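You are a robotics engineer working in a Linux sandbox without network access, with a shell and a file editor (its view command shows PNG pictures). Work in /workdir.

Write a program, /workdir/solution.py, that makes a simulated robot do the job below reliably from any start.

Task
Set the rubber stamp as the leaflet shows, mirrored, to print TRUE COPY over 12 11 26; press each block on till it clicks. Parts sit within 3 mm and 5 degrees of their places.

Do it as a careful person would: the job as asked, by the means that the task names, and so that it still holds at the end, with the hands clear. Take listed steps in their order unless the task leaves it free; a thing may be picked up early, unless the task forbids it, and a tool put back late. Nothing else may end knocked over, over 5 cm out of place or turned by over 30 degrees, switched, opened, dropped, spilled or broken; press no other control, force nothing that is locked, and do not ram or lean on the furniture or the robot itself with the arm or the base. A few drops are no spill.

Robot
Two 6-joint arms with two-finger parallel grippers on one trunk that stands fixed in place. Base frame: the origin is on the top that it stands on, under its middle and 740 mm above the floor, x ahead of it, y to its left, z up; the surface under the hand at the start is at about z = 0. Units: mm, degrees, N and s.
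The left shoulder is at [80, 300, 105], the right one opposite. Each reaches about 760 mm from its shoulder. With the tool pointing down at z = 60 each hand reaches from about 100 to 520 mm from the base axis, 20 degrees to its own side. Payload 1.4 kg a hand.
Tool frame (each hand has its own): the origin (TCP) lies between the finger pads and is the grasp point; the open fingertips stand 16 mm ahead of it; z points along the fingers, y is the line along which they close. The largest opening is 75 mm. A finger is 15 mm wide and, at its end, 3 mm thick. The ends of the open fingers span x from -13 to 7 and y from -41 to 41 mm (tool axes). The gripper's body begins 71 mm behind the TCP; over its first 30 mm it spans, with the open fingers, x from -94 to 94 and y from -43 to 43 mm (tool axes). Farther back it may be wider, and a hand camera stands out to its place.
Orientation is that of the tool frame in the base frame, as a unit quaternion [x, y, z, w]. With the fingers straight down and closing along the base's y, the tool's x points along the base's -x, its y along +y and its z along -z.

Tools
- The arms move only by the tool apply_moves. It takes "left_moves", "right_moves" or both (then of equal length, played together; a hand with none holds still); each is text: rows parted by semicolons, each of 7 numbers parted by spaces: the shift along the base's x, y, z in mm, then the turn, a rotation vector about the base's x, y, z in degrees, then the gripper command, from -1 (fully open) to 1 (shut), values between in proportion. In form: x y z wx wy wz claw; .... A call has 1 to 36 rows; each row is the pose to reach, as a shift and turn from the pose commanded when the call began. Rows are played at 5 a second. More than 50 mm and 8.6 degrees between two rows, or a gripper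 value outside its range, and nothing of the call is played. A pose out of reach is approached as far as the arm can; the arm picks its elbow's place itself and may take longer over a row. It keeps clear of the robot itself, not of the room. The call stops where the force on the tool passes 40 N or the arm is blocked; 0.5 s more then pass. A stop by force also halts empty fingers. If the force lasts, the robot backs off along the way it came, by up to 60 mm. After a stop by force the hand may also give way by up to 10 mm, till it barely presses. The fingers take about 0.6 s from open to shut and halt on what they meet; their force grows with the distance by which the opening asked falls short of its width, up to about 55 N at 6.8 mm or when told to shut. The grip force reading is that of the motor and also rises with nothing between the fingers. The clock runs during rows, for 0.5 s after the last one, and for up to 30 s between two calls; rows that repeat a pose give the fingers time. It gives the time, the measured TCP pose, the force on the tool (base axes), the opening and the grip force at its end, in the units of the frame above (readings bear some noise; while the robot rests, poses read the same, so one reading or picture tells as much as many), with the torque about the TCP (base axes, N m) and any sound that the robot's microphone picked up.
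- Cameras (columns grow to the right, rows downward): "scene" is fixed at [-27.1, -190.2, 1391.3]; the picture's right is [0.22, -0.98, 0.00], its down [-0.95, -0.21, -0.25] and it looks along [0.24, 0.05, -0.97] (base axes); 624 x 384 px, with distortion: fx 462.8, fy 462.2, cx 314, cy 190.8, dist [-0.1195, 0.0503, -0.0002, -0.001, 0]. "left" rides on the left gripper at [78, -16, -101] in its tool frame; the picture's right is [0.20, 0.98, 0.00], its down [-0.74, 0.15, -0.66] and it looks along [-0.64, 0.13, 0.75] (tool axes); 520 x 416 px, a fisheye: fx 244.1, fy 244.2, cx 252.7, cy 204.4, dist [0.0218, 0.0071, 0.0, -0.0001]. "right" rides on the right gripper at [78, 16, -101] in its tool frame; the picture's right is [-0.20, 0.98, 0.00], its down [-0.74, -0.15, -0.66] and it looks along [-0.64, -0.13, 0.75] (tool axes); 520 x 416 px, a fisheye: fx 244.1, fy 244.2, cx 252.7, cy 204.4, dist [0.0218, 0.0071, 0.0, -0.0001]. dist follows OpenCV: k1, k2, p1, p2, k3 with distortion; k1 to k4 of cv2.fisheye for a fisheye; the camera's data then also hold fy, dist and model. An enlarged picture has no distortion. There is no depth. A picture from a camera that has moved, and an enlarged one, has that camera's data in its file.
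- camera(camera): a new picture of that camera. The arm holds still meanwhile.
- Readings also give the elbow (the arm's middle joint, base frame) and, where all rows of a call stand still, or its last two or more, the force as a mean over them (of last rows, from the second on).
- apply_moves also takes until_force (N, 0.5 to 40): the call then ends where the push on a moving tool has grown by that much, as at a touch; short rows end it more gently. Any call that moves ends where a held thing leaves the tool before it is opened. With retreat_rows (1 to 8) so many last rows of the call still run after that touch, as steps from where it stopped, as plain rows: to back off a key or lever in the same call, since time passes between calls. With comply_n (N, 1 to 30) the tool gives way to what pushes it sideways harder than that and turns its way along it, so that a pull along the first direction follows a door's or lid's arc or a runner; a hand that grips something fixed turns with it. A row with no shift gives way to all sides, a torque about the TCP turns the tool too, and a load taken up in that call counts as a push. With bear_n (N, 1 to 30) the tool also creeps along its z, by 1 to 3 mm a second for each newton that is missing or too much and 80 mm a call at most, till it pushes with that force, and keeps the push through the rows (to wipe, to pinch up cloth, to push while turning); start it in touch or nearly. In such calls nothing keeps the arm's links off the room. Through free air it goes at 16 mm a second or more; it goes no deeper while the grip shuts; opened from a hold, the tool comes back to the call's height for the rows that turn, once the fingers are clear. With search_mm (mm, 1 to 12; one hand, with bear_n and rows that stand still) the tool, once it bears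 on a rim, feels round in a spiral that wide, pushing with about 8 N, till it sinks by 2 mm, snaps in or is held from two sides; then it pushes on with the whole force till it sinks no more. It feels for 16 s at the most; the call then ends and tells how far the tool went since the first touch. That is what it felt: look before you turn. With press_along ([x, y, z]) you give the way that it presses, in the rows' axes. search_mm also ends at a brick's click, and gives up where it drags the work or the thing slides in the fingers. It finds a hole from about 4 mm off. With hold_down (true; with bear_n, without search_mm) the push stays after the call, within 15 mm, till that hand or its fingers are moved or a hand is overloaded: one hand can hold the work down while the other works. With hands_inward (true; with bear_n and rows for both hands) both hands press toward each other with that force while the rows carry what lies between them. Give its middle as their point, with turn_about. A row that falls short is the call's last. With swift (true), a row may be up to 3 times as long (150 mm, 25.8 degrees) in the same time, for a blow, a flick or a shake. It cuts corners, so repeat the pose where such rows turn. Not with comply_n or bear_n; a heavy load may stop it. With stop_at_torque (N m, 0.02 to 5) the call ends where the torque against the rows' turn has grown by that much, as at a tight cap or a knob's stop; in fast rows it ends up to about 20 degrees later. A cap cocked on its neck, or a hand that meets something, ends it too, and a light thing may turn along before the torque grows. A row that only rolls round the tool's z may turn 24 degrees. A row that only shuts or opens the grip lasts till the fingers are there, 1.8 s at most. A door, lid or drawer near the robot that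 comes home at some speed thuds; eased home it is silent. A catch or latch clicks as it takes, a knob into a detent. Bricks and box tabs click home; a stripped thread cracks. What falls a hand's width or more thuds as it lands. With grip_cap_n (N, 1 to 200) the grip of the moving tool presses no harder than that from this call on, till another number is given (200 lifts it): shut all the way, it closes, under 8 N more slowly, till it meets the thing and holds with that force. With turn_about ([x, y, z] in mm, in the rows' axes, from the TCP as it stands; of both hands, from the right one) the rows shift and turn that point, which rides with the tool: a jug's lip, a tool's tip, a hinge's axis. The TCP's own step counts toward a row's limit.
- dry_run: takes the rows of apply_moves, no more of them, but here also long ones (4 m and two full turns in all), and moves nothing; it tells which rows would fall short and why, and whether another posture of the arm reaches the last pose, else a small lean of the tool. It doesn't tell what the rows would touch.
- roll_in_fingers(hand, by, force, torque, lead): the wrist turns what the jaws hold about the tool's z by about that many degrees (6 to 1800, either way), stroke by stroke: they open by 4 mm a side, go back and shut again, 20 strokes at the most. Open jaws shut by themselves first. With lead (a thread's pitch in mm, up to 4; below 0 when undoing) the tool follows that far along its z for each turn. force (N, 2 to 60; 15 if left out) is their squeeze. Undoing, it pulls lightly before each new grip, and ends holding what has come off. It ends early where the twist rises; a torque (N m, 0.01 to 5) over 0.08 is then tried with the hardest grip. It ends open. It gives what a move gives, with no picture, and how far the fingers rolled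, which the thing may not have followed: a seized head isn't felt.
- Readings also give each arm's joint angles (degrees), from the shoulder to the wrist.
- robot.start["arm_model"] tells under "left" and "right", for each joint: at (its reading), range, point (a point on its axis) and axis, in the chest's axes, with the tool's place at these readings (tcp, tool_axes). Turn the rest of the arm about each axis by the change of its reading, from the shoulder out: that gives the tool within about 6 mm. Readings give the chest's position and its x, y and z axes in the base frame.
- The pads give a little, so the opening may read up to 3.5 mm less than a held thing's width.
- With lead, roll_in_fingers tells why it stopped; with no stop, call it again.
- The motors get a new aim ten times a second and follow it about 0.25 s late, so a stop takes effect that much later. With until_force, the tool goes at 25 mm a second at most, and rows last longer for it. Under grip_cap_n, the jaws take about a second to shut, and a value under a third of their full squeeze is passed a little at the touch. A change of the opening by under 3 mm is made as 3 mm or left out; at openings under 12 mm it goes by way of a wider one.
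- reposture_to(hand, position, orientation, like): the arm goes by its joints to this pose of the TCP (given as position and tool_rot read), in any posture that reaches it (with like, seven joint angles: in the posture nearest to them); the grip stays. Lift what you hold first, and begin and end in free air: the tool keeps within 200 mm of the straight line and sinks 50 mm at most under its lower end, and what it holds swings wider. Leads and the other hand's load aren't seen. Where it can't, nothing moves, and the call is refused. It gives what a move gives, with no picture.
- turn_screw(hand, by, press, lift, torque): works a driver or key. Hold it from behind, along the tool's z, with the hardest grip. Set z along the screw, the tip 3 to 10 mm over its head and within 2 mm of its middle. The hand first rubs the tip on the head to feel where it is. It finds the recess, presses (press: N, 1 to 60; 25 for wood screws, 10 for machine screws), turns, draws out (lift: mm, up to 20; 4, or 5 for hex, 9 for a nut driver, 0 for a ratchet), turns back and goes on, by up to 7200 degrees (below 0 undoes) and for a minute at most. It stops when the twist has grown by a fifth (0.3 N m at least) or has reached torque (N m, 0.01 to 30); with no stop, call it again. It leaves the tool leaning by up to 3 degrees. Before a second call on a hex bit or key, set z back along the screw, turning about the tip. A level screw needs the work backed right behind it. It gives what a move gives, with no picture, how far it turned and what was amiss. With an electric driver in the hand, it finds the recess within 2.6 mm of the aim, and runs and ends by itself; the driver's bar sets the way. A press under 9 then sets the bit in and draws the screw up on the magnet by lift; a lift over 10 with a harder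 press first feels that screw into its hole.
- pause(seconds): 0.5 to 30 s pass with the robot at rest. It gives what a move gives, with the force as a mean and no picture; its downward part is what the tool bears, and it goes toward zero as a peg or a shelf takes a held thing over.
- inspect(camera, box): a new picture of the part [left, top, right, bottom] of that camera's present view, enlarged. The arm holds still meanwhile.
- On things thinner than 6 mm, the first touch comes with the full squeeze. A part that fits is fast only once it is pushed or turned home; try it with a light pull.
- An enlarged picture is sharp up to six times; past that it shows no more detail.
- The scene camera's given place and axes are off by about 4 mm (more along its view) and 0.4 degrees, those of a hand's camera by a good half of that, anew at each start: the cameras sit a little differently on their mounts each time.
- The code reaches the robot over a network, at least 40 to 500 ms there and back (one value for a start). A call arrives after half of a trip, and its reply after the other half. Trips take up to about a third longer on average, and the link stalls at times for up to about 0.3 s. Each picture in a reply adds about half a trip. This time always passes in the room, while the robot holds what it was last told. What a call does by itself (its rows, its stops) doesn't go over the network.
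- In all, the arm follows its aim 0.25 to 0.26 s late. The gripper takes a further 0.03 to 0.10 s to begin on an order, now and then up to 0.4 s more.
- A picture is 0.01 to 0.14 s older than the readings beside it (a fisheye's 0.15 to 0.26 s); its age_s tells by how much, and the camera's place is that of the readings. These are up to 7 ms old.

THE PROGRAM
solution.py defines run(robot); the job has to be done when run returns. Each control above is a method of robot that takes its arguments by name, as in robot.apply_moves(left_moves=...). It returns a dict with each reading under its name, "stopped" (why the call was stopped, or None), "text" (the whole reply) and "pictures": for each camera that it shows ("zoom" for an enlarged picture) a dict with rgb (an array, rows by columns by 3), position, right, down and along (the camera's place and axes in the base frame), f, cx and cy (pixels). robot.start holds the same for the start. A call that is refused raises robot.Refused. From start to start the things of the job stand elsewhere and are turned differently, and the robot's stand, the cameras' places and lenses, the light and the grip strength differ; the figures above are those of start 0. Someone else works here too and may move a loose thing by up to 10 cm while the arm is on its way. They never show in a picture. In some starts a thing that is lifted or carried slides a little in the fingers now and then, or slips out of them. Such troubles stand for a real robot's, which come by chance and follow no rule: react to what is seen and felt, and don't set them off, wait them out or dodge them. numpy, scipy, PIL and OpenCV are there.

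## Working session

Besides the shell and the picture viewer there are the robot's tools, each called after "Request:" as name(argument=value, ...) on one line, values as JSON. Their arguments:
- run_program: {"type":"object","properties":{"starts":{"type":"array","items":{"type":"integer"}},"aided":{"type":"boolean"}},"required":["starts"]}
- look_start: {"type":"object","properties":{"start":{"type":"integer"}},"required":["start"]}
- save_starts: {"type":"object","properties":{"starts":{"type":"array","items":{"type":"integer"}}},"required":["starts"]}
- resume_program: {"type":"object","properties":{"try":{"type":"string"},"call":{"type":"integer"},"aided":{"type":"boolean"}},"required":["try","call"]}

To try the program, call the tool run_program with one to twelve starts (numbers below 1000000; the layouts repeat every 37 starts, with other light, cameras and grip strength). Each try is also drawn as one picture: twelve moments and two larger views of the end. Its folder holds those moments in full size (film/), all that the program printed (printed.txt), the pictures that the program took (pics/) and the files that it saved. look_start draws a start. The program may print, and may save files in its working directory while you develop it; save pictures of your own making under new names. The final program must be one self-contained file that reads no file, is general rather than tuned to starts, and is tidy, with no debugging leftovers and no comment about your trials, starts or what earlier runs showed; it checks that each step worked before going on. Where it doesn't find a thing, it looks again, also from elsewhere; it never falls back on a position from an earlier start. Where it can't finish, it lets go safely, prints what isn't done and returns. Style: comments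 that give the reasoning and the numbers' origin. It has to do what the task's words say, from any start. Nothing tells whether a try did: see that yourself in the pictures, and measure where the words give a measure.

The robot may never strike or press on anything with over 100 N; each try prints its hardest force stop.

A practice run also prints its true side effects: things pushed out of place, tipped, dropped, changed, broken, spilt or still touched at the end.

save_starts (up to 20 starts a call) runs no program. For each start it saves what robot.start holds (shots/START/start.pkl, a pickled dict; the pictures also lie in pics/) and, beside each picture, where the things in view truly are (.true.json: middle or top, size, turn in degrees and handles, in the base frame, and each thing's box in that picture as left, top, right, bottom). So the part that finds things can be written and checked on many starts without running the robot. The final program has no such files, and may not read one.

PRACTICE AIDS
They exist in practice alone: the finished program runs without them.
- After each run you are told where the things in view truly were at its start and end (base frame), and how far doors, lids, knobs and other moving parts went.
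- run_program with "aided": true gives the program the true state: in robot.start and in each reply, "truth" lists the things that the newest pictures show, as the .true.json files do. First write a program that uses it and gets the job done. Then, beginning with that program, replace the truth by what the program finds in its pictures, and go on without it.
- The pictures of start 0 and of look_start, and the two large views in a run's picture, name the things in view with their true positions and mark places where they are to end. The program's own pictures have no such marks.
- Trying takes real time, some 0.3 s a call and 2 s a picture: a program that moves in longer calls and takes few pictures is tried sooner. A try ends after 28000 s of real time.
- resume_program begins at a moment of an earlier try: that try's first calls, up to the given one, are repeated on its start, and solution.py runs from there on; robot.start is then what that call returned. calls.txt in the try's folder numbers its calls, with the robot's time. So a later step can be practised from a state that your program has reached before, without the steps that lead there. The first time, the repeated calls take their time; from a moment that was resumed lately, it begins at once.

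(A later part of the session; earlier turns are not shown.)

Request:
run_program(starts=[0,3,9,22])

```text
start 0: the program ran to its end; ended at 251 s after 136 calls; force stops 0; side effects: none; picture: runs/011_start0/film.png
truly, at the start (base frame, mm): letter t block middle [208.0, -40.0, 7.0], turned 112.0 degrees; letter r block middle [172.0, -115.0, 7.0], turned 178.0 degrees; letter u block middle [95.0, 25.0, 7.0], turned -85.0 degrees; letter e block middle [322.0, -429.0, 7.0], turned -53.0 degrees; letter c block middle [452.0, 74.0, 7.0], turned 176.0 degrees; letter o block middle [400.0, 30.0, 7.0], turned -119.0 degrees; letter p block middle [420.0, -42.0, 7.0], turned -179.0 degrees; letter y block middle [351.0, -199.0, 7.0], turned -111.0 degrees; figure one block middle [215.0, -364.0, 7.0], turned 7.0 degrees; figure two block middle [278.0, 139.0, 7.0], turned -166.0 degrees; figure one block middle [154.0, -238.0, 7.0], turned 32.0 degrees; figure one block middle [496.0, -113.0, 7.0], turned 75.0 degrees; figure two block middle [325.0, 125.0, 7.0], turned -55.0 degrees; figure six block middle [297.0, 207.0, 7.0], turned -173.0 degrees; stamp mount middle [314.0, -49.0, 51.0], turned -81.0 degrees; leaflet middle [640.0, -40.0, 133.0], turned -87.0 degrees
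truly, at the end (base frame, mm): letter t block middle [208.0, -40.0, 7.0], turned 112.0 degrees; letter r block middle [172.0, -115.0, 7.0], turned 178.0 degrees; letter u block middle [95.0, 25.0, 7.0], turned -85.0 degrees; letter e block middle [322.0, -429.0, 7.0], turned -53.0 degrees; letter c block middle [452.0, 74.0, 7.0], turned 176.0 degrees; letter o block middle [400.0, 30.0, 7.0], turned -119.0 degrees; letter p block middle [420.0, -42.0, 7.0], turned -179.0 degrees; letter y block middle [351.0, -199.0, 7.0], turned -111.0 degrees; figure one block middle [215.0, -364.0, 7.0], turned 7.0 degrees; figure two block middle [278.0, 139.0, 7.0], turned -166.0 degrees; figure one block middle [154.0, -238.0, 7.0], turned 32.0 degrees; figure one block middle [496.0, -113.0, 7.0], turned 75.0 degrees; figure two block middle [325.0, 125.0, 7.0], turned -55.0 degrees; figure six block middle [297.0, 207.0, 7.0], turned -173.0 degrees; stamp mount middle [314.0, -49.0, 51.0], turned -81.0 degrees; leaflet middle [640.0, -40.0, 133.0], turned -87.0 degrees
0.9  1.5] w 35.0 
[109]    play left 2 {} off [-0.96 -0.26 -0.11] [ 0.06 -1.69  3.27] F [ 0.5 -1.2  0.6] w 35.0 
[110]    play left 2 {} off [0.3  0.14 0.11] [-0.11 -0.98 -0.9 ] F [-0.1 -0.8  0.4] w 35.0 
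[111]    play left 2 {} off [-0.14 -0.07 -0.25] [ 3.37 -3.52  0.62] F [-0.6  1.4 -1.3] w 35.0 
[112]    play left 12 {} off [ 0.99  0.21 -0.26] [-1.3   6.99 -4.33] F [-1.   4.8 -1.3] w 35.0 
[113]    learn left [7.22 1.53 1.54] 17.9
[113] look left [ 141.35 -242.04    8.35]
[114]    play left 14 {} off [-1.79 -0.44 -0.65] [-1.45 -3.09  9.42] F [ 0.8 -3.4  0. ] w 35.0 
[115]    learn left [10.62  6.11  3.33] 195.4
[115] look left [ 165.51 -116.59   19.63]
[116]    play left 23 {} off [-2.45 -0.16  0.94] [ 2.32  1.01 -3.36] F [ 1.4 -2.5  1.2] w 35.0 
[117]    learn left [ 1.68 -1.15 -0.16] 5.2
[117] look left [204.15 -43.82   8.13]
[118]    play left 13 {} off [ 1.73  0.8  -0.99] [-1.44  2.28 -6.8 ] F [-1.7  3.7 -0.9] w 35.0 
[120]    play left 11 {} off [-1.9  -0.98 -0.03] [-1.21 -2.41 11.41] F [ 2.6 -2.6  1.9] w 35.0 
[121]    learn left [-5.07  0.54  1.02] 17.2
[121] look left [413.9  -51.38   4.4 ]
[122]    play left 7 {} off [0.2  0.3  1.14] [ 1.99  2.59 -3.04] F [ 2.3 -2.1  1.5] w 35.0 
[123]    learn left [-3.14  0.26  0.64] 8.9
[123] look left [397.16  24.08   5.33]
[124]    play left 2 {} off [-0.02 -0.05 -0.62] [ 3.1  -2.44 -1.56] F [-0.8  0.4 -1.9] w 35.0 
[125]    play left 2 {} off [0. 0. 0.] [-0.27 -0.03  0.33] F [-1.3  0.8 -0.5] w 35.0 
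[126]    play left 2 {} off [0.41 0.57 0.1 ] [-2.41  1.93 -3.62] F [ 1.2 -0.3  1.7] w 35.0 
[127]    play left 2 {} off [ 0.19  0.3  -0.08] [ 1.32 -0.46 -2.91] F [ 1.2 -0.7  0.1] w 35.0 
[128]    play left 2 {} off [-0.18  0.04 -0.35] [-0.87  0.49  1.38] F [-1.4  0.   0.9] w 35.0 
[129]    play left 7 {} off [-0.24  0.89 -0.28] [-7.06 -0.69  0.17] F [ 0.9 -0.9  0.3] w 35.0 
[130]    learn left [-3.64  0.63  0.6 ] 7.7
[130] look left [278.09 133.67   5.27]
[131]    play left 17 {} off [-0.16 -0.31 -1.03] [ 5.16 -1.25  0.4 ] F [ 0.7 -0.7  0.8] w 35.0 
[132]    learn left [-3.37 -0.32 -0.87] 8.4
[132] look left [324.77 118.01   6.44]
[133]    play left 19 {} off [-0.74  0.77  1.39] [-0.82  1.21  0.68] F [-2.7  0.4 -1. ] w 35.0 
[134]    learn left [-3.08 -0.25  0.61] 8.0
[134] look left [452.5   65.93   5.33]
[135]    play left 10 {} off [ 1.33  0.79 -1.71] [-2.92  1.3  -1.09] F [-0.1  0.6  0.4] w 35.0 
[136]    learn left [ 1.91 -1.31 -1.07] 5.3
[136] look left [298.55 202.18   8.7 ]
calls 136 real s 214 cpu 13

start 3: the program ran to its end; ended at 210 s after 118 calls; force stops 0; side effects: none; picture: runs/011_start3/film.png
truly, at the start (base frame, mm): letter t block middle [197.0, -175.0, 7.0], turned -149.0 degrees; letter r block middle [433.0, 195.0, 7.0], turned -36.0 degrees; letter u block middle [386.0, 416.0, 7.0], turned -30.0 degrees; letter e block middle [442.0, -168.0, 7.0], turned -163.0 degrees; letter c block middle [413.0, 115.0, 7.0], turned -41.0 degrees; letter o block middle [177.0, 377.0, 7.0], turned 127.0 degrees; letter p block middle [437.0, 64.0, 7.0], turned -154.0 degrees; letter y block middle [480.0, 480.0, 7.0], turned 150.0 degrees; figure one block middle [240.0, 281.0, 7.0], turned 135.0 degrees; figure two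 block middle [175.0, 151.0, 7.0], turned -22.0 degrees; figure one block middle [348.0, 328.0, 7.0], turned 49.0 degrees; figure one block middle [342.0, -228.0, 7.0], turned 131.0 degrees; figure two block middle [219.0, 110.0, 7.0], turned 83.0 degrees; figure six block middle [326.0, 481.0, 7.0], turned -128.0 degrees; stamp mount middle [326.0, 134.0, 51.0], turned -97.0 degrees; leaflet middle [619.0, 104.0, 133.0], turned -104.0 degrees
truly, at the end (base frame, mm): letter t block middle [197.0, -175.0, 7.0], turned -149.0 degrees; letter r block middle [433.0, 195.0, 7.0], turned -36.0 degrees; letter u block middle [386.0, 416.0, 7.0], turned -30.0 degrees; letter e block middle [442.0, -168.0, 7.0], turned -163.0 degrees; letter c block middle [413.0, 115.0, 7.0], turned -41.0 degrees; letter o block middle [177.0, 377.0, 7.0], turned 127.0 degrees; letter p block middle [437.0, 64.0, 7.0], turned -154.0 degrees; letter y block middle [480.0, 480.0, 7.0], turned 150.0 degrees; figure one block middle [240.0, 281.0, 7.0], turned 135.0 degrees; figure two block middle [175.0, 151.0, 7.0], turned -22.0 degrees; figure one block middle [348.0, 328.0, 7.0], turned 49.0 degrees; figure one block middle [342.0, -228.0, 7.0], turned 131.0 degrees; figure two block middle [219.0, 110.0, 7.0], turned 83.0 degrees; figure six block middle [326.0, 481.0, 7.0], turned -128.0 degrees; stamp mount middle [326.0, 134.0, 51.0], turned -97.0 degrees
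429.53 202.06   5.67]
[92]    play left 2 {} off [-0.22 -0.52  0.06] [ 0.92 -0.22  1.98] F [ 0.9 -0.6  0.2] w 35.1 
[93]    play left 2 {} off [0.   0.01 0.16] [ 2.37 -0.45  0.29] F [-1.6  0.6 -0.5] w 35.1 
[94]    play left 2 {} off [ 0.05  0.16 -0.02] [-3.26  1.17 -2.85] F [ 0.8 -0.7  0.6] w 35.1 
[95]    play left 2 {} off [-0.    0.26 -0.02] [-0.06 -0.71 -2.35] F [ 0.5 -0.2  0.3] w 35.1 
[96]    play left 2 {} off [-0.23 -1.19 -0.04] [ 0.14 -0.   11.49] F [ 1.4 -0.8  0.2] w 35.1 
[97]    play left 10 {} off [-0.26  1.43  1.05] [-3.2  -0.72 -6.08] F [ 2.3 -0.9  0.2] w 35.1 
[98]    learn left [ 1.11 -0.36 -0.17] 1.4
[98] look left [236.9  285.07   8.25]
[99]    play left 2 {} off [ 0.08 -0.35 -0.47] [0.64 0.48 0.07] F [1.1 0.3 1.3] w 35.1 
[100]    play left 2 {} off [-0. -0.  0.] [-0.49 -0.44  1.1 ] F [ 0.8  0.1 -0.2] w 35.1 
[101]    play left 2 {} off [-0.02  0.17 -0.02] [-1.31  0.48 -1.13] F [1.5 0.6 1.3] w 35.1 
[102]    play left 2 {} off [ 0.08 -0.06  0.1 ] [ 1.03 -0.73 -0.76] F [ 0.6 -0.2  0.8] w 35.1 
[103]    play left 2 {} off [ 0.02 -0.77 -0.18] [3.76 0.24 0.32] F [0.4 1.  1.1] w 35.1 
[104]    play left 18 {} off [0.03 0.37 0.77] [-0.82  1.03 -0.28] F [-2.6 -1.6 -0.6] w 35.1 
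[105]    learn left [ 1.04 -0.22  0.92] 2.4
[105] look left [341.49 334.55   8.21]
[106]    play left 2 {} off [ 0.1   0.03 -0.12] [-0.45  0.44 -0.76] F [-1.7 -0.8  0.2] w 35.1 
[107]    play left 2 {} off [ 0.01 -0.12 -0.25] [-0.37  0.5   0.74] F [-1.9 -1.3 -0.9] w 35.1 
[108]    play left 2 {} off [-0.05 -0.37 -0.45] [-1.08 -0.02 -0.3 ] F [ 0.6 -0.5  0. ] w 35.1 
[109]    play left 2 {} off [ 0.23 -1.25  0.11] [ 3.16 -0.46  3.88] F [2.  0.3 0. ] w 35.1 
[110]    play left 2 {} off [-0.07  0.2  -0.  ] [ 2.97 -1.64 -0.37] F [-1.1  0.2 -1.1] w 35.1 
[111]    play left 16 {} off [ 0.74 -0.66 -0.5 ] [-1.18 -0.72  1.81] F [2.4 1.  0.4] w 35.1 
[112]    learn left [-0.28  0.37  0.17] 0.7
[112] look left [381.04 423.01   7.25]
[113]    play left 11 {} off [1.85 1.36 0.4 ] [-0.06 -0.89 -2.93] F [-3.8  0.1 -1.4] w 35.1 
[114]    learn left [ 0.28  1.13 -0.35] 1.7
[114] look left [475.32 487.83   7.53]
[115]    play left 29 {} off [-0.08  0.35  1.79] [-5.19 -1.81 -2.82] F [ 1.4 -1.1  0.9] w 35.1 
[116]    learn left [ 1.36  0.96 -0.55] 3.5
[116] look left [171.4  381.77   8.51]
[117]    play left 9 {} off [ 0.49 -1.31 -1.22] [5.6  6.47 2.78] F [-1.6 -1.4 -1. ] w 35.1 
[118]    learn left [ 2.13  0.34 -0.85] 5.4
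[118] look left [319.32 487.89   9.21]
calls 118 real s 181 cpu 11

start 9: the program ran to its end; ended at 271 s after 147 calls; force stops 0; side effects: none; picture: runs/011_start9/film.png
truly, at the start (base frame, mm): letter t block middle [370.0, -247.0, 7.0], turned 48.0 degrees; letter r block middle [414.0, 81.0, 7.0], turned 88.0 degrees; letter u block middle [325.0, 55.0, 7.0], turned -102.0 degrees; letter e block middle [257.0, 31.0, 7.0], turned 146.0 degrees; letter c block middle [499.0, -200.0, 7.0], turned -119.0 degrees; letter o block middle [149.0, 14.0, 7.0], turned 138.0 degrees; letter p block middle [313.0, -280.0, 7.0], turned 128.0 degrees; letter y block middle [168.0, -224.0, 7.0], turned -12.0 degrees; figure one block middle [489.0, -89.0, 7.0], turned -152.0 degrees; figure two block middle [272.0, 199.0, 7.0], turned 11.0 degrees; figure one block middle [399.0, -292.0, 7.0], turned 73.0 degrees; figure one block middle [335.0, -327.0, 7.0], turned 153.0 degrees; figure two block middle [392.0, -84.0, 7.0], turned 16.0 degrees; figure six block middle [223.0, -245.0, 7.0], turned 52.0 degrees; stamp mount middle [296.0, -143.0, 51.0], turned -77.0 degrees; leaflet middle [613.0, -18.0, 133.0], turned -78.0 degrees
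truly, at the end (base frame, mm): letter t block middle [370.0, -247.0, 7.0], turned 48.0 degrees; letter r block middle [414.0, 81.0, 7.0], turned 88.0 degrees; letter u block middle [325.0, 55.0, 7.0], turned -102.0 degrees; letter e block middle [257.0, 31.0, 7.0], turned 146.0 degrees; letter c block middle [499.0, -200.0, 7.0], turned -119.0 degrees; letter o block middle [149.0, 14.0, 7.0], turned 138.0 degrees; letter p block middle [313.0, -280.0, 7.0], turned 128.0 degrees; letter y block middle [168.0, -224.0, 7.0], turned -12.0 degrees; figure one block middle [489.0, -89.0, 7.0], turned -152.0 degrees; figure two block middle [272.0, 199.0, 7.0], turned 11.0 degrees; figure one block middle [399.0, -292.0, 7.0], turned 73.0 degrees; figure one block middle [335.0, -327.0, 7.0], turned 153.0 degrees; figure two block middle [392.0, -84.0, 7.0], turned 16.0 degrees; figure six block middle [223.0, -245.0, 7.0], turned 52.0 degrees; stamp mount middle [296.0, -143.0, 51.0], turned -77.0 degrees; leaflet middle [613.0, -18.0, 133.0], turned -78.0 degrees
 0.05] [ 2.39  2.25 -5.63] F [-3.4 -3.5 -0.6] w 35.1 
[122]    new block [274.16 203.14   8.  ]
[122]    block gone [280.32 164.09   8.  ] None
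[123]    play right 2 {} off [-0.61  0.35  0.03] [-3.85 -1.32 -3.54] F [-0.2 -0.3  0.1] w 35.1 
[124]    play right 2 {} off [ 0.04 -0.16 -0.03] [-1.22 -1.26  1.49] F [ 1.1 -0.7  0.1] w 35.1 
[125]    play right 2 {} off [-0.11  0.03  0.08] [-0.61 -0.19 -0.64] F [0.  0.6 0.6] w 35.1 
[126]    play right 2 {} off [ 0.31 -0.19  0.04] [-0.17 -0.24  2.55] F [1.4 0.2 0.7] w 35.1 
[127]    play right 2 {} off [ 0.57 -0.46  0.06] [ 1.75 -0.11  4.55] F [1.  1.9 0.5] w 35.1 
[128]    play right 21 {} off [ 0.19 -1.43  0.26] [ 0.81 -5.81 -2.67] F [0.7 1.3 0.7] w 35.1 
[129]    new block [154.6   18.86   8.  ]
[129]    block gone [146.23 -22.34   8.  ] None
[130]    play right 2 {} off [ 0.15 -0.04 -0.05] [ 0.35  1.71 -0.66] F [-0.1  1.2  0.3] w 35.1 
[131]    play right 2 {} off [-0.09 -0.04 -0.26] [0.34 0.88 0.76] F [1.9 0.2 0.5] w 35.1 
[132]    play right 2 {} off [ 0.11  0.09 -0.5 ] [ 0.31  1.44 -1.87] F [-0.1  0.8  0. ] w 35.1 
[133]    play right 2 {} off [ 0.52 -0.23 -0.  ] [ 0.18 -0.74  1.59] F [1.6 1.1 0.4] w 35.1 
[134]    play right 2 {} off [ 0.01 -0.    0.16] [ 2.86 -1.77  0.46] F [-1.3  1.1  1.2] w 35.1 
[135]    play right 13 {} off [0.88 0.19 0.83] [-5.78  4.23  1.41] F [ 0.5  2.5 -1.5] w 35.1 
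[136]    play left 19 {} off [ 0.18 -0.01 -0.83] [-3.23 -6.59 -3.57] F [-0.7  2.5 -0.4] w 35.1 
[137]    new block [ 160.18 -268.52    8.  ]
[137]    block gone [ 170.67 -224.01    8.  ] None
[138]    play left 16 {} off [ 0.11 -1.15 -0.11] [ 2.   10.86  5.5 ] F [-0.5 -1.1  0.2] w 35.1 
[139]    new block [136.37  -9.74   8.  ]
[139]    block gone [154.6   18.86   8.  ] None
[140]    play left 27 {} off [ 0.78 -0.22  1.55] [ 1.25 -4.15 -2.9 ] F [-2.   2.1 -0.8] w 35.1 
[141]    learn left [ 0.38 -3.41 -1.92] 1.2
[141] look left [240.89  21.96   7.45]
[142]    play left 6 {} off [-0.67 -1.99 -1.08] [2.68 1.07 2.69] F [ 0.9 -1.2  0.8] w 35.1 
[143]    new block [311.89  48.09   8.  ]
[143]    block gone [331.58  55.88   8.  ] None
[144]    play left 13 {} off [ 1.28  1.02 -0.01] [-5.36 -0.37 -3.64] F [-1.9 -0.3 -0.1] w 35.1 
[145]    new block [402.91  60.52   8.  ]
[145]    block gone [415.98  80.67   8.  ] None
[146]    play left 31 {} off [0.17 1.01 0.54] [-1.03  1.32  1.37] F [ 1.7 -0.7  1. ] w 35.1 
[147]    new block [258.57 186.14   8.  ]
[147]    block gone [274.16 203.14   8.  ] None
calls 147 real s 239 cpu 15

start 22: the program ran to its end; ended at 247 s after 116 calls; force stops 0; side effects: none; picture: runs/011_start22/film.png
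truly, at the start (base frame, mm): letter t block middle [380.0, 53.0, 7.0], turned -166.0 degrees; letter r block middle [279.0, 120.0, 7.0], turned -167.0 degrees; letter u block middle [158.0, -50.0, 7.0], turned 105.0 degrees; letter e block middle [114.0, 18.0, 7.0], turned 1.0 degrees; letter c block middle [343.0, -376.0, 7.0], turned -70.0 degrees; letter o block middle [331.0, 197.0, 7.0], turned -128.0 degrees; letter p block middle [167.0, -399.0, 7.0], turned 23.0 degrees; letter y block middle [276.0, 197.0, 7.0], turned 17.0 degrees; figure one block middle [143.0, -243.0, 7.0], turned -33.0 degrees; figure two block middle [452.0, -113.0, 7.0], turned -100.0 degrees; figure one block middle [411.0, -31.0, 7.0], turned -23.0 degrees; figure one block middle [284.0, -330.0, 7.0], turned 73.0 degrees; figure two block middle [338.0, 260.0, 7.0], turned -88.0 degrees; figure six block middle [164.0, 73.0, 7.0], turned 44.0 degrees; leaflet middle [620.0, -180.0, 133.0], turned -87.0 degrees; stamp mount middle [297.0, -63.0, 51.0], turned -92.0 degrees
truly, at the end (base frame, mm): letter t block middle [380.0, 53.0, 7.0], turned -166.0 degrees; letter r block middle [279.0, 120.0, 7.0], turned -167.0 degrees; letter u block middle [158.0, -50.0, 7.0], turned 105.0 degrees; letter e block middle [114.0, 18.0, 7.0], turned 1.0 degrees; letter c block middle [343.0, -376.0, 7.0], turned -70.0 degrees; letter o block middle [331.0, 197.0, 7.0], turned -128.0 degrees; letter p block middle [167.0, -399.0, 7.0], turned 23.0 degrees; letter y block middle [276.0, 197.0, 7.0], turned 17.0 degrees; figure one block middle [143.0, -243.0, 7.0], turned -33.0 degrees; figure two block middle [452.0, -113.0, 7.0], turned -100.0 degrees; figure one block middle [411.0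, -31.0, 7.0], turned -23.0 degrees; figure one block middle [284.0, -330.0, 7.0], turned 73.0 degrees; figure two block middle [338.0, 260.0, 7.0], turned -88.0 degrees; figure six block middle [164.0, 73.0, 7.0], turned 44.0 degrees; stamp mount middle [297.0, -63.0, 51.0], turned -92.0 degrees; leaflet middle [620.0, -180.0, 133.0], turned -87.0 degrees
-4.19  0.56] F [ 0.4 -1.  -0.4] w 35.0 
[90]    learn left [-0.38 -1.23  1.01] 8.5
[90] look left [159.69 -53.54   6.93]
[91]    play left 2 {} off [ 0.51 -0.02  0.04] [-2.03  3.05 -1.14] F [ 0.9 -2.4  0.9] w 35.0 
[92]    play left 2 {} off [0.08 0.17 0.08] [-0.95 -0.36  0.33] F [ 1.2 -1.3  0.2] w 35.0 
[93]    play left 2 {} off [ 0.1   0.02 -0.13] [ 0.84  1.63 -0.18] F [ 1.1 -2.6  0.9] w 35.0 
[94]    play left 2 {} off [-0.  0.  0.] [-0.13 -0.76  3.18] F [ 0.4 -0.1 -0.2] w 35.0 
[95]    play left 2 {} off [0.24 0.03 0.08] [-1.48 -1.09 -3.02] F [ 1.  -1.1  0.6] w 35.0 
[96]    play left 10 {} off [ 0.75 -1.01 -0.63] [ 4.74  4.72 -1.81] F [-0.5 -1.2  0. ] w 35.0 
[97]    learn left [-3.2  -0.55  5.99] 15.7
[97] look left [159.94  70.06   6.36]
[98]    play left 23 {} off [-0.01  0.82  1.41] [-2.13 -3.41 -5.9 ] F [ 0.4 -0.8  0. ] w 35.0 
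[99]    learn left [-4.44  0.38  0.56] 9.9
[99] look left [ 459.21 -102.97    5.84]
[100]    play left 21 {} off [ 0.07 -0.59  0.02] [ 2.34 -2.43 13.78] F [ 1.3 -1.3  0.6] w 35.0 
[101]    learn left [-2.06  0.71 -0.19] 2.8
[101] look left [410.47 -21.9    6.11]
[102]    play left 9 {} off [ 0.69  0.87 -0.77] [-6.81  2.8  -8.58] F [ 1.2 -1.6  1.2] w 35.0 
[103]    learn left [-1.7   0.08 -7.6 ] 24.8
[103] look left [275.63 127.29   6.25]
[104]    play left 22 {} off [ 0.15  0.07 -0.75] [ 6.26 -2.9  -2.52] F [-1.7  0.7 -0.4] w 35.0 
[105]    learn left [-1.53  0.44  0.12] 1.7
[105] look left [380.11  60.34   6.41]
[106]    play left 11 {} off [-1.69 -0.55  0.26] [3.65 2.24 1.39] F [ 0.2 -0.1  2.3] w 35.0 
[107]    learn left [-1.52 -0.34 -0.65] 2.0
[107] look left [271.59 204.11   6.59]
[108]    play left 2 {} off [0.17 0.54 0.07] [-4.2   0.02 -0.05] F [ 1.3 -0.8  1.3] w 35.0 
[109]    play left 2 {} off [-0.01  0.16 -0.03] [-1.24 -0.28 -0.31] F [ 1.6 -0.9  1.5] w 35.0 
[110]    play left 2 {} off [-0.07  0.09  0.05] [ 2.35 -0.48  0.17] F [ 0.1 -0.4  0.4] w 35.0 
[111]    play left 2 {} off [-0.02 -0.6  -0.04] [ 0.71 -0.56  1.05] F [1.3 0.1 1.4] w 35.0 
[112]    play left 2 {} off [0.22 0.22 0.04] [ 1.2  -0.51 -1.31] F [-0.3 -0.3  2. ] w 35.0 
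[113]    play left 15 {} off [ 0.15 -0.57  0.59] [ 2.47 -2.47  2.75] F [-1.1  0.8 -0.6] w 35.0 
[114]    learn left [-2.61  0.5   0.07] 5.6
[114] look left [329.25 205.32   5.78]
[115]    play left 10 {} off [ 0.06  1.6  -0.46] [-4.63  3.14 -5.66] F [ 1.1 -0.8  2.7] w 35.0 
[116]    learn left [-1.61 -0.18  0.05] 2.4
[116] look left [334.67 269.34   6.33]
calls 116 real s 208 cpu 14
```

```bash
cd /workdir; ls runs/011*; grep -h "calls\|TROUBLE\|Error" runs/011*/printed.txt
```

```text
runs/011_start0:
calls.txt
film
film.png
log.pkl
pics
printed.txt
solution.py

runs/011_start22:
calls.txt
film
film.png
log.pkl
pics
printed.txt
solution.py

runs/011_start3:
calls.txt
film
film.png
log.pkl
pics
printed.txt
solution.py

runs/011_start9:
calls.txt
film
film.png
log.pkl
pics
printed.txt
solution.py
calls 136 real s 214 cpu 13
[73] TROUBLE the right arm fell short of its aim
calls 116 real s 208 cpu 14
calls 118 real s 181 cpu 11
calls 147 real s 239 cpu 15
```

```bash
cd /workdir/dev; ls -la; cat p1_geom.py p2_vision.py
```

```text
total 144
drwxr-xr-x 2 agent agent  4096 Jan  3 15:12 .
drwxr-xr-x 8 agent agent  4096 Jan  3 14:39 ..
-rw-r--r-- 1 agent agent  4146 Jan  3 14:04 base0.py
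-rwxr-xr-x 1 agent agent   378 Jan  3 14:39 build.sh
-rw-r--r-- 1 agent agent   849 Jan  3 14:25 dv.py
-rw-r--r-- 1 agent agent   761 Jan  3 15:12 exp.py
-rw-r--r-- 1 agent agent   782 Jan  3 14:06 grid.py
-rw-r--r-- 1 agent agent   311 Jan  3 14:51 kall.sh
-rw-r--r-- 1 agent agent  2991 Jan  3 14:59 kin.py
-rw-r--r-- 1 agent agent  5906 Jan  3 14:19 p1_geom.py
-rw-r--r-- 1 agent agent 12023 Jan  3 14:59 p2_vision.py
-rw-r--r-- 1 agent agent 12613 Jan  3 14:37 p3_find.py
-rw-r--r-- 1 agent agent  6527 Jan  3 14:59 p4_room.py
-rw-r--r-- 1 agent agent 15519 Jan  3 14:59 p5_arm.py
-rw-r--r-- 1 agent agent 10423 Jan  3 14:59 p6_plan.py
-rw-r--r-- 1 agent agent 14037 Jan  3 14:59 p7_job.py
-rw-r--r-- 1 agent agent  2046 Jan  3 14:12 pnp.py
-rw-r--r-- 1 agent agent  1071 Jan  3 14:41 replay.py
-rw-r--r-- 1 agent agent  1214 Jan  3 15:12 wrap.py
"""Sets the rubber stamp: TRUE COPY over 12 11 26, mirrored, in the leaflet's order.

The 14 type blocks lie on their sides. Each is gripped with the hand leaning one way and put down
with the hand leaning the other way, which stands it up. Its glyph is read from above, and when its
turn has come it is gripped again, steered over its stud by the hand camera, and pressed till it
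clicks. The arms' readings are several mm and degrees off, so the studs also serve to calibrate them.

Units: mm, degrees, N. Poses are 4 x 4 matrices in the base frame unless a comment says otherwise.
"""
import itertools
import math

import cv2
import numpy as np
from scipy.optimize import least_squares
from scipy.spatial.transform import Rotation

# ------------------------------------------------------------------------------------------------
# Poses
# ------------------------------------------------------------------------------------------------

UP = np.array([0.0, 0.0, 1.0])
DOWN = np.diag([-1.0, 1.0, -1.0])       # the tool's axes with the fingers straight down


def rot(vector):
    return Rotation.from_rotvec(np.array(vector, float), degrees=True).as_matrix()


def rotvec(R):
    return Rotation.from_matrix(R).as_rotvec(degrees=True)


def spin(axis, angle):
    """Rotation matrices about the x, y or z axis (0, 1, 2) for an array of angles."""
    a = np.radians(angle)
    i, j = (axis + 1) % 3, (axis + 2) % 3
    R = np.zeros(np.shape(a) + (3, 3))
    R[..., axis, axis] = 1
    R[..., i, i] = R[..., j, j] = np.cos(a)
    R[..., j, i] = np.sin(a)
    R[..., i, j] = -np.sin(a)
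    return R


def pose(R=np.eye(3), p=(0, 0, 0)):
    p = np.asarray(p, float)
    T = np.zeros(np.broadcast_shapes(R.shape[:-2], p.shape[:-1]) + (4, 4))
    T[..., :3, :3], T[..., :3, 3], T[..., 3, 3] = R, p, 1
    return T


def flat(x, y, yaw, z=0.0):
    """The pose of a level thing."""
    return pose(spin(2, yaw), np.stack(np.broadcast_arrays(x, y, z), -1))


def yaw_of(T):
    return math.degrees(math.atan2(T[1, 0], T[0, 0]))


def inv(T):
    R = np.swapaxes(T[..., :3, :3], -1, -2)
    return pose(R, -(R @ T[..., :3, 3:])[..., 0])


def place(T, points):
    """Points (n x 3) carried by one pose or by an array of poses."""
    points = np.asarray(points, float)
    if points.ndim == 1:
        return T[..., :3, :3] @ points + T[..., :3, 3]
    return points @ np.swapaxes(T[..., :3, :3], -1, -2) + T[..., None, :3, 3]


def shifted(T, by):
    return pose(T[..., :3, :3], T[..., :3, 3] + by)


def twist(T):
    """Shift and turn of a pose as six numbers; nudge() is the reverse."""
    return np.concatenate([T[..., :3, 3], rotvec(T[..., :3, :3])], -1)


def nudge(d):
    return pose(rot(d[3:]), d[:3])


def apart(A, B):
    """Distance and angle between two poses."""
    return norm(A[:3, 3] - B[:3, 3]), norm(rotvec(A[:3, :3].T @ B[:3, :3]))


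def norm(v):
    return np.linalg.norm(v, axis=-1)


def unit(v):
    return v / np.maximum(norm(v), 1e-9)[..., None]


def grid(*axes):
    return np.stack(np.meshgrid(*axes, indexing='ij'), -1).reshape(-1, len(axes)).astype(float)


# ------------------------------------------------------------------------------------------------
# Kinematics. The lengths and ranges are those of robot.start['arm_model'], written for the right
# arm in closed form; the left arm is its mirror image.
# ------------------------------------------------------------------------------------------------

SIDES = {'right': 1, 'left': -1}
ARM_ROOT = np.array([60.0, -300.0, 105.0])
SHOULDER_OUT, UPPER_ARM, FOREARM, WRIST_DROP, ELBOW_ZERO = 20.0, 264.0, 252.2, 74.0, 103.77
WRIST_TO_TCP = np.array([44.0, 0.0, 166.3])
JOINT_MIN = np.array([-148.0, -88, 2, -88, 2, -118])
JOINT_MAX = np.array([173.0, 118, 175, 88, 178, 118])


def mirror(side, T):
    m = np.array([1, SIDES[side], 1, 1.0])
    return T * m[:, None] * m


def chain(side, q):
    """The tool's pose, and the places of shoulder, elbow, joint 4, wrist and the wrist's motor."""
    q = np.asarray(q, float)
    A = spin(2, q[..., 0])
    shoulder = ARM_ROOT + A[..., 0] * SHOULDER_OUT
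    elbow = shoulder + (A @ spin(1, q[..., 1]))[..., 2] * UPPER_ARM
    fourth = elbow + (A @ spin(1, q[..., 1] + q[..., 2] - ELBOW_ZERO))[..., 0] * FOREARM
    B = A @ spin(1, q[..., 1] + q[..., 2] + q[..., 3] - 180)
    wrist = fourth - B[..., 2] * WRIST_DROP
    R = B @ spin(0, 90 - q[..., 4]) @ DOWN @ spin(2, q[..., 5])
    joints = np.stack([shoulder, elbow, fourth, wrist, wrist + 45 * B[..., 0]], -2)
    return mirror(side, pose(R, wrist + R @ WRIST_TO_TCP)), joints * [1, SIDES[side], 1]


def forward(side, q):
    return chain(side, q)[0]


def inverse(side, T):
    """Joint angles for tool poses (elbow up); NaN where the arm is too short."""
    T = mirror(side, T)
    R = T[..., :3, :3]
    w = T[..., :3, 3] - R @ WRIST_TO_TCP - ARM_ROOT
    q1 = np.degrees(np.arctan2(w[..., 1], w[..., 0]))
    R = spin(2, -q1) @ R
    q5 = 90 - np.degrees(np.arcsin(np.clip(R[..., 1, 2], -1, 1)))
    pitch = np.arctan2(-R[..., 0, 2], -R[..., 2, 2])
    out = norm(w[..., :2]) - SHOULDER_OUT + WRIST_DROP * np.sin(pitch)
    up = w[..., 2] + WRIST_DROP * np.cos(pitch)
    d = np.hypot(out, up)
    d = np.where((d < UPPER_ARM + FOREARM) & (d > 50), d, np.nan)
    q2 = np.degrees(np.arctan2(out, up) - np.arccos((UPPER_ARM ** 2 + d * d - FOREARM ** 2) / (2 * UPPER_ARM * d)))
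    q3 = 90 + ELBOW_ZERO - np.degrees(np.arccos((UPPER_ARM ** 2 + FOREARM ** 2 - d * d) / (2 * UPPER_ARM * FOREARM)))
    roll = DOWN @ spin(0, q5 - 90) @ spin(1, -np.degrees(pitch)) @ R
    q6 = np.degrees(np.arctan2(roll[..., 1, 0], roll[..., 0, 0]))
    return np.stack([q1, q2, q3, np.degrees(pitch) + 180 - q2 - q3, q5, q6], -1)


def joint_room(q):
    """Degrees left to the nearest joint end; far below zero where there is no solution."""
    return np.nan_to_num(np.minimum(q - JOINT_MIN, JOINT_MAX - q), nan=-99.0).min(-1)


# ------------------------------------------------------------------------------------------------
# The parts, measured in enlarged pictures.
# Block frame: origin in the middle of the cream body, y toward the glyph's head, z out of its face.
# Mount frame: origin in the middle of the black plate's top, y toward the row of letters.
# ------------------------------------------------------------------------------------------------

BLOCK = np.array([7.5, 9.0, 8.5])       # half sizes of the body
RELIEF = 1.8                            # the red glyph stands this far proud of it
PLATE = np.array([76.0, 34.0])          # half sizes
PLATE_Z = 82.0
STUD = np.array([3.85, 4.85, 3.0])      # half sizes
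CRADLE = np.array([83.0, 40.0])         # half sizes of the wooden stand that holds the mount
BOARD = np.array([99.0, 49.0, 10.0])    # half sizes and height of the board under it
CORNERS = grid([-1, 1], [-1, 1], [-1, 1])

# The leaflet is an A3 sheet that leans back on a stand; its frame lies in the middle of its foot.
SHEET = pose(spin(0, 63), (0, -96, 0))
LEAFLET = np.array([(x, y, z) for x in (-210, 210) for y, z in ((-96, 0), (96, 0), (39, 265))], float)
# Its six drawings: left, right, bottom, top on the sheet, and lightness against the paper's.
DRAWINGS = [(-192, -70, 167, 218, 0.2), (-60, 62, 160, 212, 0.45), (73, 195, 160, 212, 0.45),
            (-195, -73, 30, 85, 0.55), (-62, 60, 45, 100, 0.3), (72, 194, 36, 91, 0.3)]


def arc(x, y, rx, ry, start, end):
    return [(x + rx * math.cos(a), y + ry * math.sin(a)) for a in np.radians(np.linspace(start, end, 14))]


# The glyphs' strokes as they print; on a block they are mirrored.
STROKE = 2.0
BOWL = [(-4.4, -6.3), (-4.4, 6.3)] + arc(0.9, 2.9, 3.5, 3.4, 90, -90) + [(-4.4, -0.5)]
GLYPHS = {
    'T': [[(-4.7, 6.3), (4.7, 6.3)], [(0, 6.3), (0, -6.3)]],
    'R': [BOWL, [(0, -0.5), (4.4, -6.3)]],
    'U': [[(-4.4, 6.3)] + arc(0, -2, 4.4, 4.3, 180, 360) + [(4.4, 6.3)]],
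    'E': [[(4.4, 6.3), (-4.4, 6.3), (-4.4, -6.3), (4.4, -6.3)], [(-4.4, 0), (2.7, 0)]],
    'C': [arc(0, 0, 4.7, 6.3, 45, 315)],
    'O': [arc(0, 0, 4.7, 6.3, 0, 180), arc(0, 0, 4.7, 6.3, 180, 360)],
    'P': [BOWL],
    'Y': [[(-4.7, 6.3), (0, 0), (4.7, 6.3)], [(0, 0), (0, -6.3)]],
    '1': [[(-3, 3.6), (0.5, 6.3), (0.5, -6.3)], [(-3, -6.3), (3.6, -6.3)]],
    '2': [arc(0, 2.7, 4.2, 3.6, 165, -40) + [(-4.4, -6.3), (4.4, -6.3)]],
    '6': [arc(0, -2.5, 4.2, 3.8, 0, 360), [(-4.2, -2.5)] + arc(1, 0, 5.2, 6.3, 180, 65)],
}

# Glyph, stud and leaflet step of each place. Seen from above the text runs from right to left.
PLACES = ([(g, x, 20.0, 0) for g, x in zip('TRUE', (61, 45, 29, 13))]
          + [(g, x, 20.0, 1) for g, x in zip('COPY', (-13, -29, -45, -61))]
          + [(g, x, -20.0, 2) for g, x in zip('121126', (50, 34, 8, -8, -34, -50))])
STUDS = np.array([(x, y, 0.0) for _, x, y, _ in PLACES])


# ------------------------------------------------------------------------------------------------
# Pictures
# ------------------------------------------------------------------------------------------------

def camera_pose(picture):
    axes = np.array([picture['right'], picture['down'], picture['along']], float).T
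    return pose(Rotation.from_matrix(axes).as_matrix(), picture['position'])


def lens_pixels(picture, points):
    """Where points of the camera's frame fall in its whole, distorted picture."""
    points = np.atleast_2d(points)
    r = np.maximum(norm(points[:, :2]), 1e-6)
    k = picture['dist']
    if picture.get('model') == 'fisheye':
        t = np.arctan2(r, points[:, 2])
        bent = t * (1 + k[0] * t ** 2 + k[1] * t ** 4)
    else:
        t = np.minimum(r / np.maximum(points[:, 2], 1e-6), 1.5)
        bent = t * (1 + k[0] * t ** 2 + k[1] * t ** 4)
    return points[:, :2] * (picture['f'] * bent / r)[:, None] + [picture['cx'], picture['cy']]


class View:
    """An enlarged (so undistorted) picture, its camera's pose, and its colours sorted by material."""

    def __init__(self, picture, camera):
        self.camera = camera
        self.f, self.centre = picture['f'], np.array([picture['cx'], picture['cy']])
        self.rgb = cv2.GaussianBlur(np.asarray(picture['rgb'], np.float32), (0, 0), 0.8)
        self.size = np.array(self.rgb.shape[1::-1])
        red, green, blue = (cv2.GaussianBlur(self.rgb, (0, 0), 0.6)[..., c] + 6 for c in range(3))
        # Log ratios of the channels do not change with the light's strength.
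        self.greenness = np.log(green / red)
        self.warmth = np.log(red / blue)
        self.light = green
        self.covered = np.zeros(green.shape, bool)      # pixels known to show the robot
        # The green table is in every picture and serves as the measure for cast and exposure.
        table = self.greenness > 0.15
        self.table_green = np.median(self.greenness[table]) if table.mean() > 0.01 else 0.3
        self.table_light = np.median(green[table]) if table.mean() > 0.01 else 80.0
        self.table = self.greenness > 0.55 * self.table_green
        self.red = self.greenness < -0.6

    @property
    def eye(self):
        return self.camera[:3, 3]

    def pixels(self, points):
        p = (np.asarray(points, float) - self.eye) @ self.camera[:3, :3]
        return p[..., :2] / np.maximum(p[..., 2:], 1e-3) * self.f + self.centre

    def on_level(self, pixels, z):
        """The points at height z that these pixels show."""
        xy = (np.asarray(pixels, float) - self.centre) / self.f
        rays = np.concatenate([xy, np.ones_like(xy[..., :1])], -1) @ self.camera[:3, :3].T
        return self.eye + rays * ((z - self.eye[2]) / np.minimum(rays[..., 2:], -1e-3))

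    def scale(self, point):
        """Pixels to the millimetre at a point."""
        return self.f / max((point - self.eye) @ self.camera[:3, 2], 1.0)

    def inside(self, pixels, border=0):
        return ((pixels >= border) & (pixels <= self.size - 1 - border)).all(-1)

    def sample(self, image, pixels):
        """Values at pixels (any shape x 2), interpolated; zero outside the picture."""
        uv = np.clip(pixels, -9, 9999).astype(np.float32).reshape(-1, 2)
        n = len(uv)
        uv = np.resize(uv, (n // 1024 + 1, 1024, 2))    # remap wants a map of moderate sides
        values = cv2.remap(image.astype(np.float32, copy=False), uv, None, cv2.INTER_LINEAR)
        return values.reshape(-1, *image.shape[2:])[:n].reshape(pixels.shape[:-1] + image.shape[2:])

    def shows(self, points, border=0):
        """Which points are in the picture and not behind the robot."""
        pixels = self.pixels(points)
        return self.inside(pixels, border) & (self.sample(self.covered, pixels) < 0.5)

    def outline(self, points, grow=0):
        """Mask of the convex outline of some points."""
        mask = np.zeros(self.rgb.shape[:2], np.uint8)
        points = points[(points - self.eye) @ self.camera[:3, 2] > 5]
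        if len(points) < 3:
            return mask > 0
        hull = cv2.convexHull(np.clip(self.pixels(points), -2e4, 2e4).astype(np.int32))
        cv2.fillConvexPoly(mask, hull, 1)
        if grow >= 1:
            cv2.polylines(mask, [hull], True, 1, int(2 * grow))
        return mask > 0


def hidden(eye, points, boxes):
    """Which points lie behind one of the boxes (pose, half sizes), seen from the eye."""
    result = np.zeros(len(points), bool)
    for T, half in boxes:
        Ti = inv(T)
        start = place(Ti, eye)
        ray = place(Ti, points) - start
        ray[np.abs(ray) < 1e-9] = 1e-9
        a, b = (-half - start) / ray, (half - start) / ray
        enter, leave = np.minimum(a, b).max(1), np.maximum(a, b).min(1)
        result |= (enter < leave) & (leave > 0) & (enter < 1 - 0.6 / norm(ray))
    return result


def box_edges(half, eye, centre=np.zeros(3), step=1.2, top_only=False):
    """Sample points on a box's visible edges: place, direction, and a direction into the box.

    The last is zero for edges between two visible faces, where either side may be the lighter.
    """
    rows = []
    eye = eye - centre
    for k in range(3):
        i, j = (k + 1) % 3, (k + 2) % 3
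        for si, sj in itertools.product((-1, 1), repeat=2):
            middle = np.zeros(3)
            middle[i], middle[j] = si * half[i], sj * half[j]
            facing = [unit(eye - middle)[a] * s for a, s in ((i, si), (j, sj))]
            if top_only:
                if middle[2] <= 0:
                    continue
                inward = -middle * [1, 1, 0]
            elif max(facing) < 0.03:
                continue
            elif min(facing) < 0:
                inward = -middle
            elif min(facing) < 0.1:
                continue                # a face seen at a graze: its two edges run together
            else:
                inward = np.zeros(3)
            along = np.eye(3)[k]
            for t in np.linspace(-1, 1, int(2 * half[k] / step)) * (half[k] - 1.3):
                rows.append([centre + middle + t * along, along, inward])
    return np.array(rows).reshape(-1, 3, 3)


class Fit:
    """A pose found in a picture, the covariance of its twist, and the share of edges that agree."""

    def __init__(self, T, covariance, support, error):
        self.T, self.covariance, self.support, self.error = T, covariance, support, error


def fit_edges(view, T, edges, sigma, reaches=(1.6, 1.0, 0.6, 0.4)):
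    """Moves a pose till its edge samples lie on the picture's edges.

    sigma: how well shift and turn are known beforehand, in the thing's own axes.
    reaches: how far (mm) each round looks to both sides of an edge.
    """
    start, prior = T, np.diag(1 / np.square(np.array(sigma, float)))
    scale = view.scale(T[:3, 3])
    edges = edges[view.shows(place(T, edges[:, 0]), 6)]
    if len(edges) < 12:
        return Fit(T, np.linalg.inv(prior), 0.0, 9.0)
    points = edges[:, 0]
    for reach in reaches:
        uv = view.pixels(place(T, points))
        along = unit(view.pixels(place(T, points + 0.1 * edges[:, 1])) - uv)
        across = along[:, ::-1] * [1, -1]
        sense = np.sign(((view.pixels(place(T, points + 0.01 * edges[:, 2])) - uv) * across).sum(1))
        n = int(max(2, round(reach * scale))) + 2
        steps = np.arange(-n, n + 1.0)
        strip = uv[:, None, None] + steps[:, None, None] * across[:, None, None] \
            + np.array([-1.5, 0, 1.5])[:, None] * along[:, None, None]
        # In red, cream blocks and bright studs both stand out best from table, plate and fingers.
        profile = np.sqrt(view.sample(view.rgb, strip)[..., 0].mean(2))
        slope = profile[:, 2:] - profile[:, :-2]
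        slope = np.where(sense[:, None] == 0, np.abs(slope), slope * sense[:, None])
        best = 1 + (slope[:, 1:-1] * (1 - 0.4 * (steps[2:-2] / n) ** 2)).argmax(1)
        left, peak, right = (slope[np.arange(len(best)), best + d] for d in (-1, 0, 1))
        offset = best + 1 - n + np.clip(0.5 * (left - right) / np.minimum(left - 2 * peak + right, -1e-6), -1, 1)
        strength = np.clip((peak - 0.1) / 0.3, 0, 1) * (peak >= np.maximum(left, right))
        found = uv + offset[:, None] * across
        for _ in range(3):
            uv = view.pixels(place(T, points))
            miss = ((found - uv) * across).sum(1)
            J = np.stack([((view.pixels(place(T @ nudge(0.01 * d), points)) - uv) * across).sum(1) / 0.01
                          for d in np.eye(6)], 1)
            # Neighbouring samples err alike, so each counts as good to 0.3 mm only.
            weight = strength / (1 + (miss / (0.35 * reach * scale + 0.3)) ** 2) ** 2 / (0.3 * scale) ** 2
            information = J.T @ (J * weight[:, None]) + prior
            T = T @ nudge(np.linalg.solve(information, J.T @ (weight * miss) - prior @ twist(inv(start) @ T)))
    miss = np.abs(((found - view.pixels(place(T, points))) * across).sum(1))
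    good = (strength > 0.2) & (miss < max(0.25 * scale, 0.9))
    error = np.sqrt(np.mean(miss[good] ** 2)) / scale if good.any() else 9.0
    return Fit(T, np.linalg.inv(information), good.mean(), error)
```

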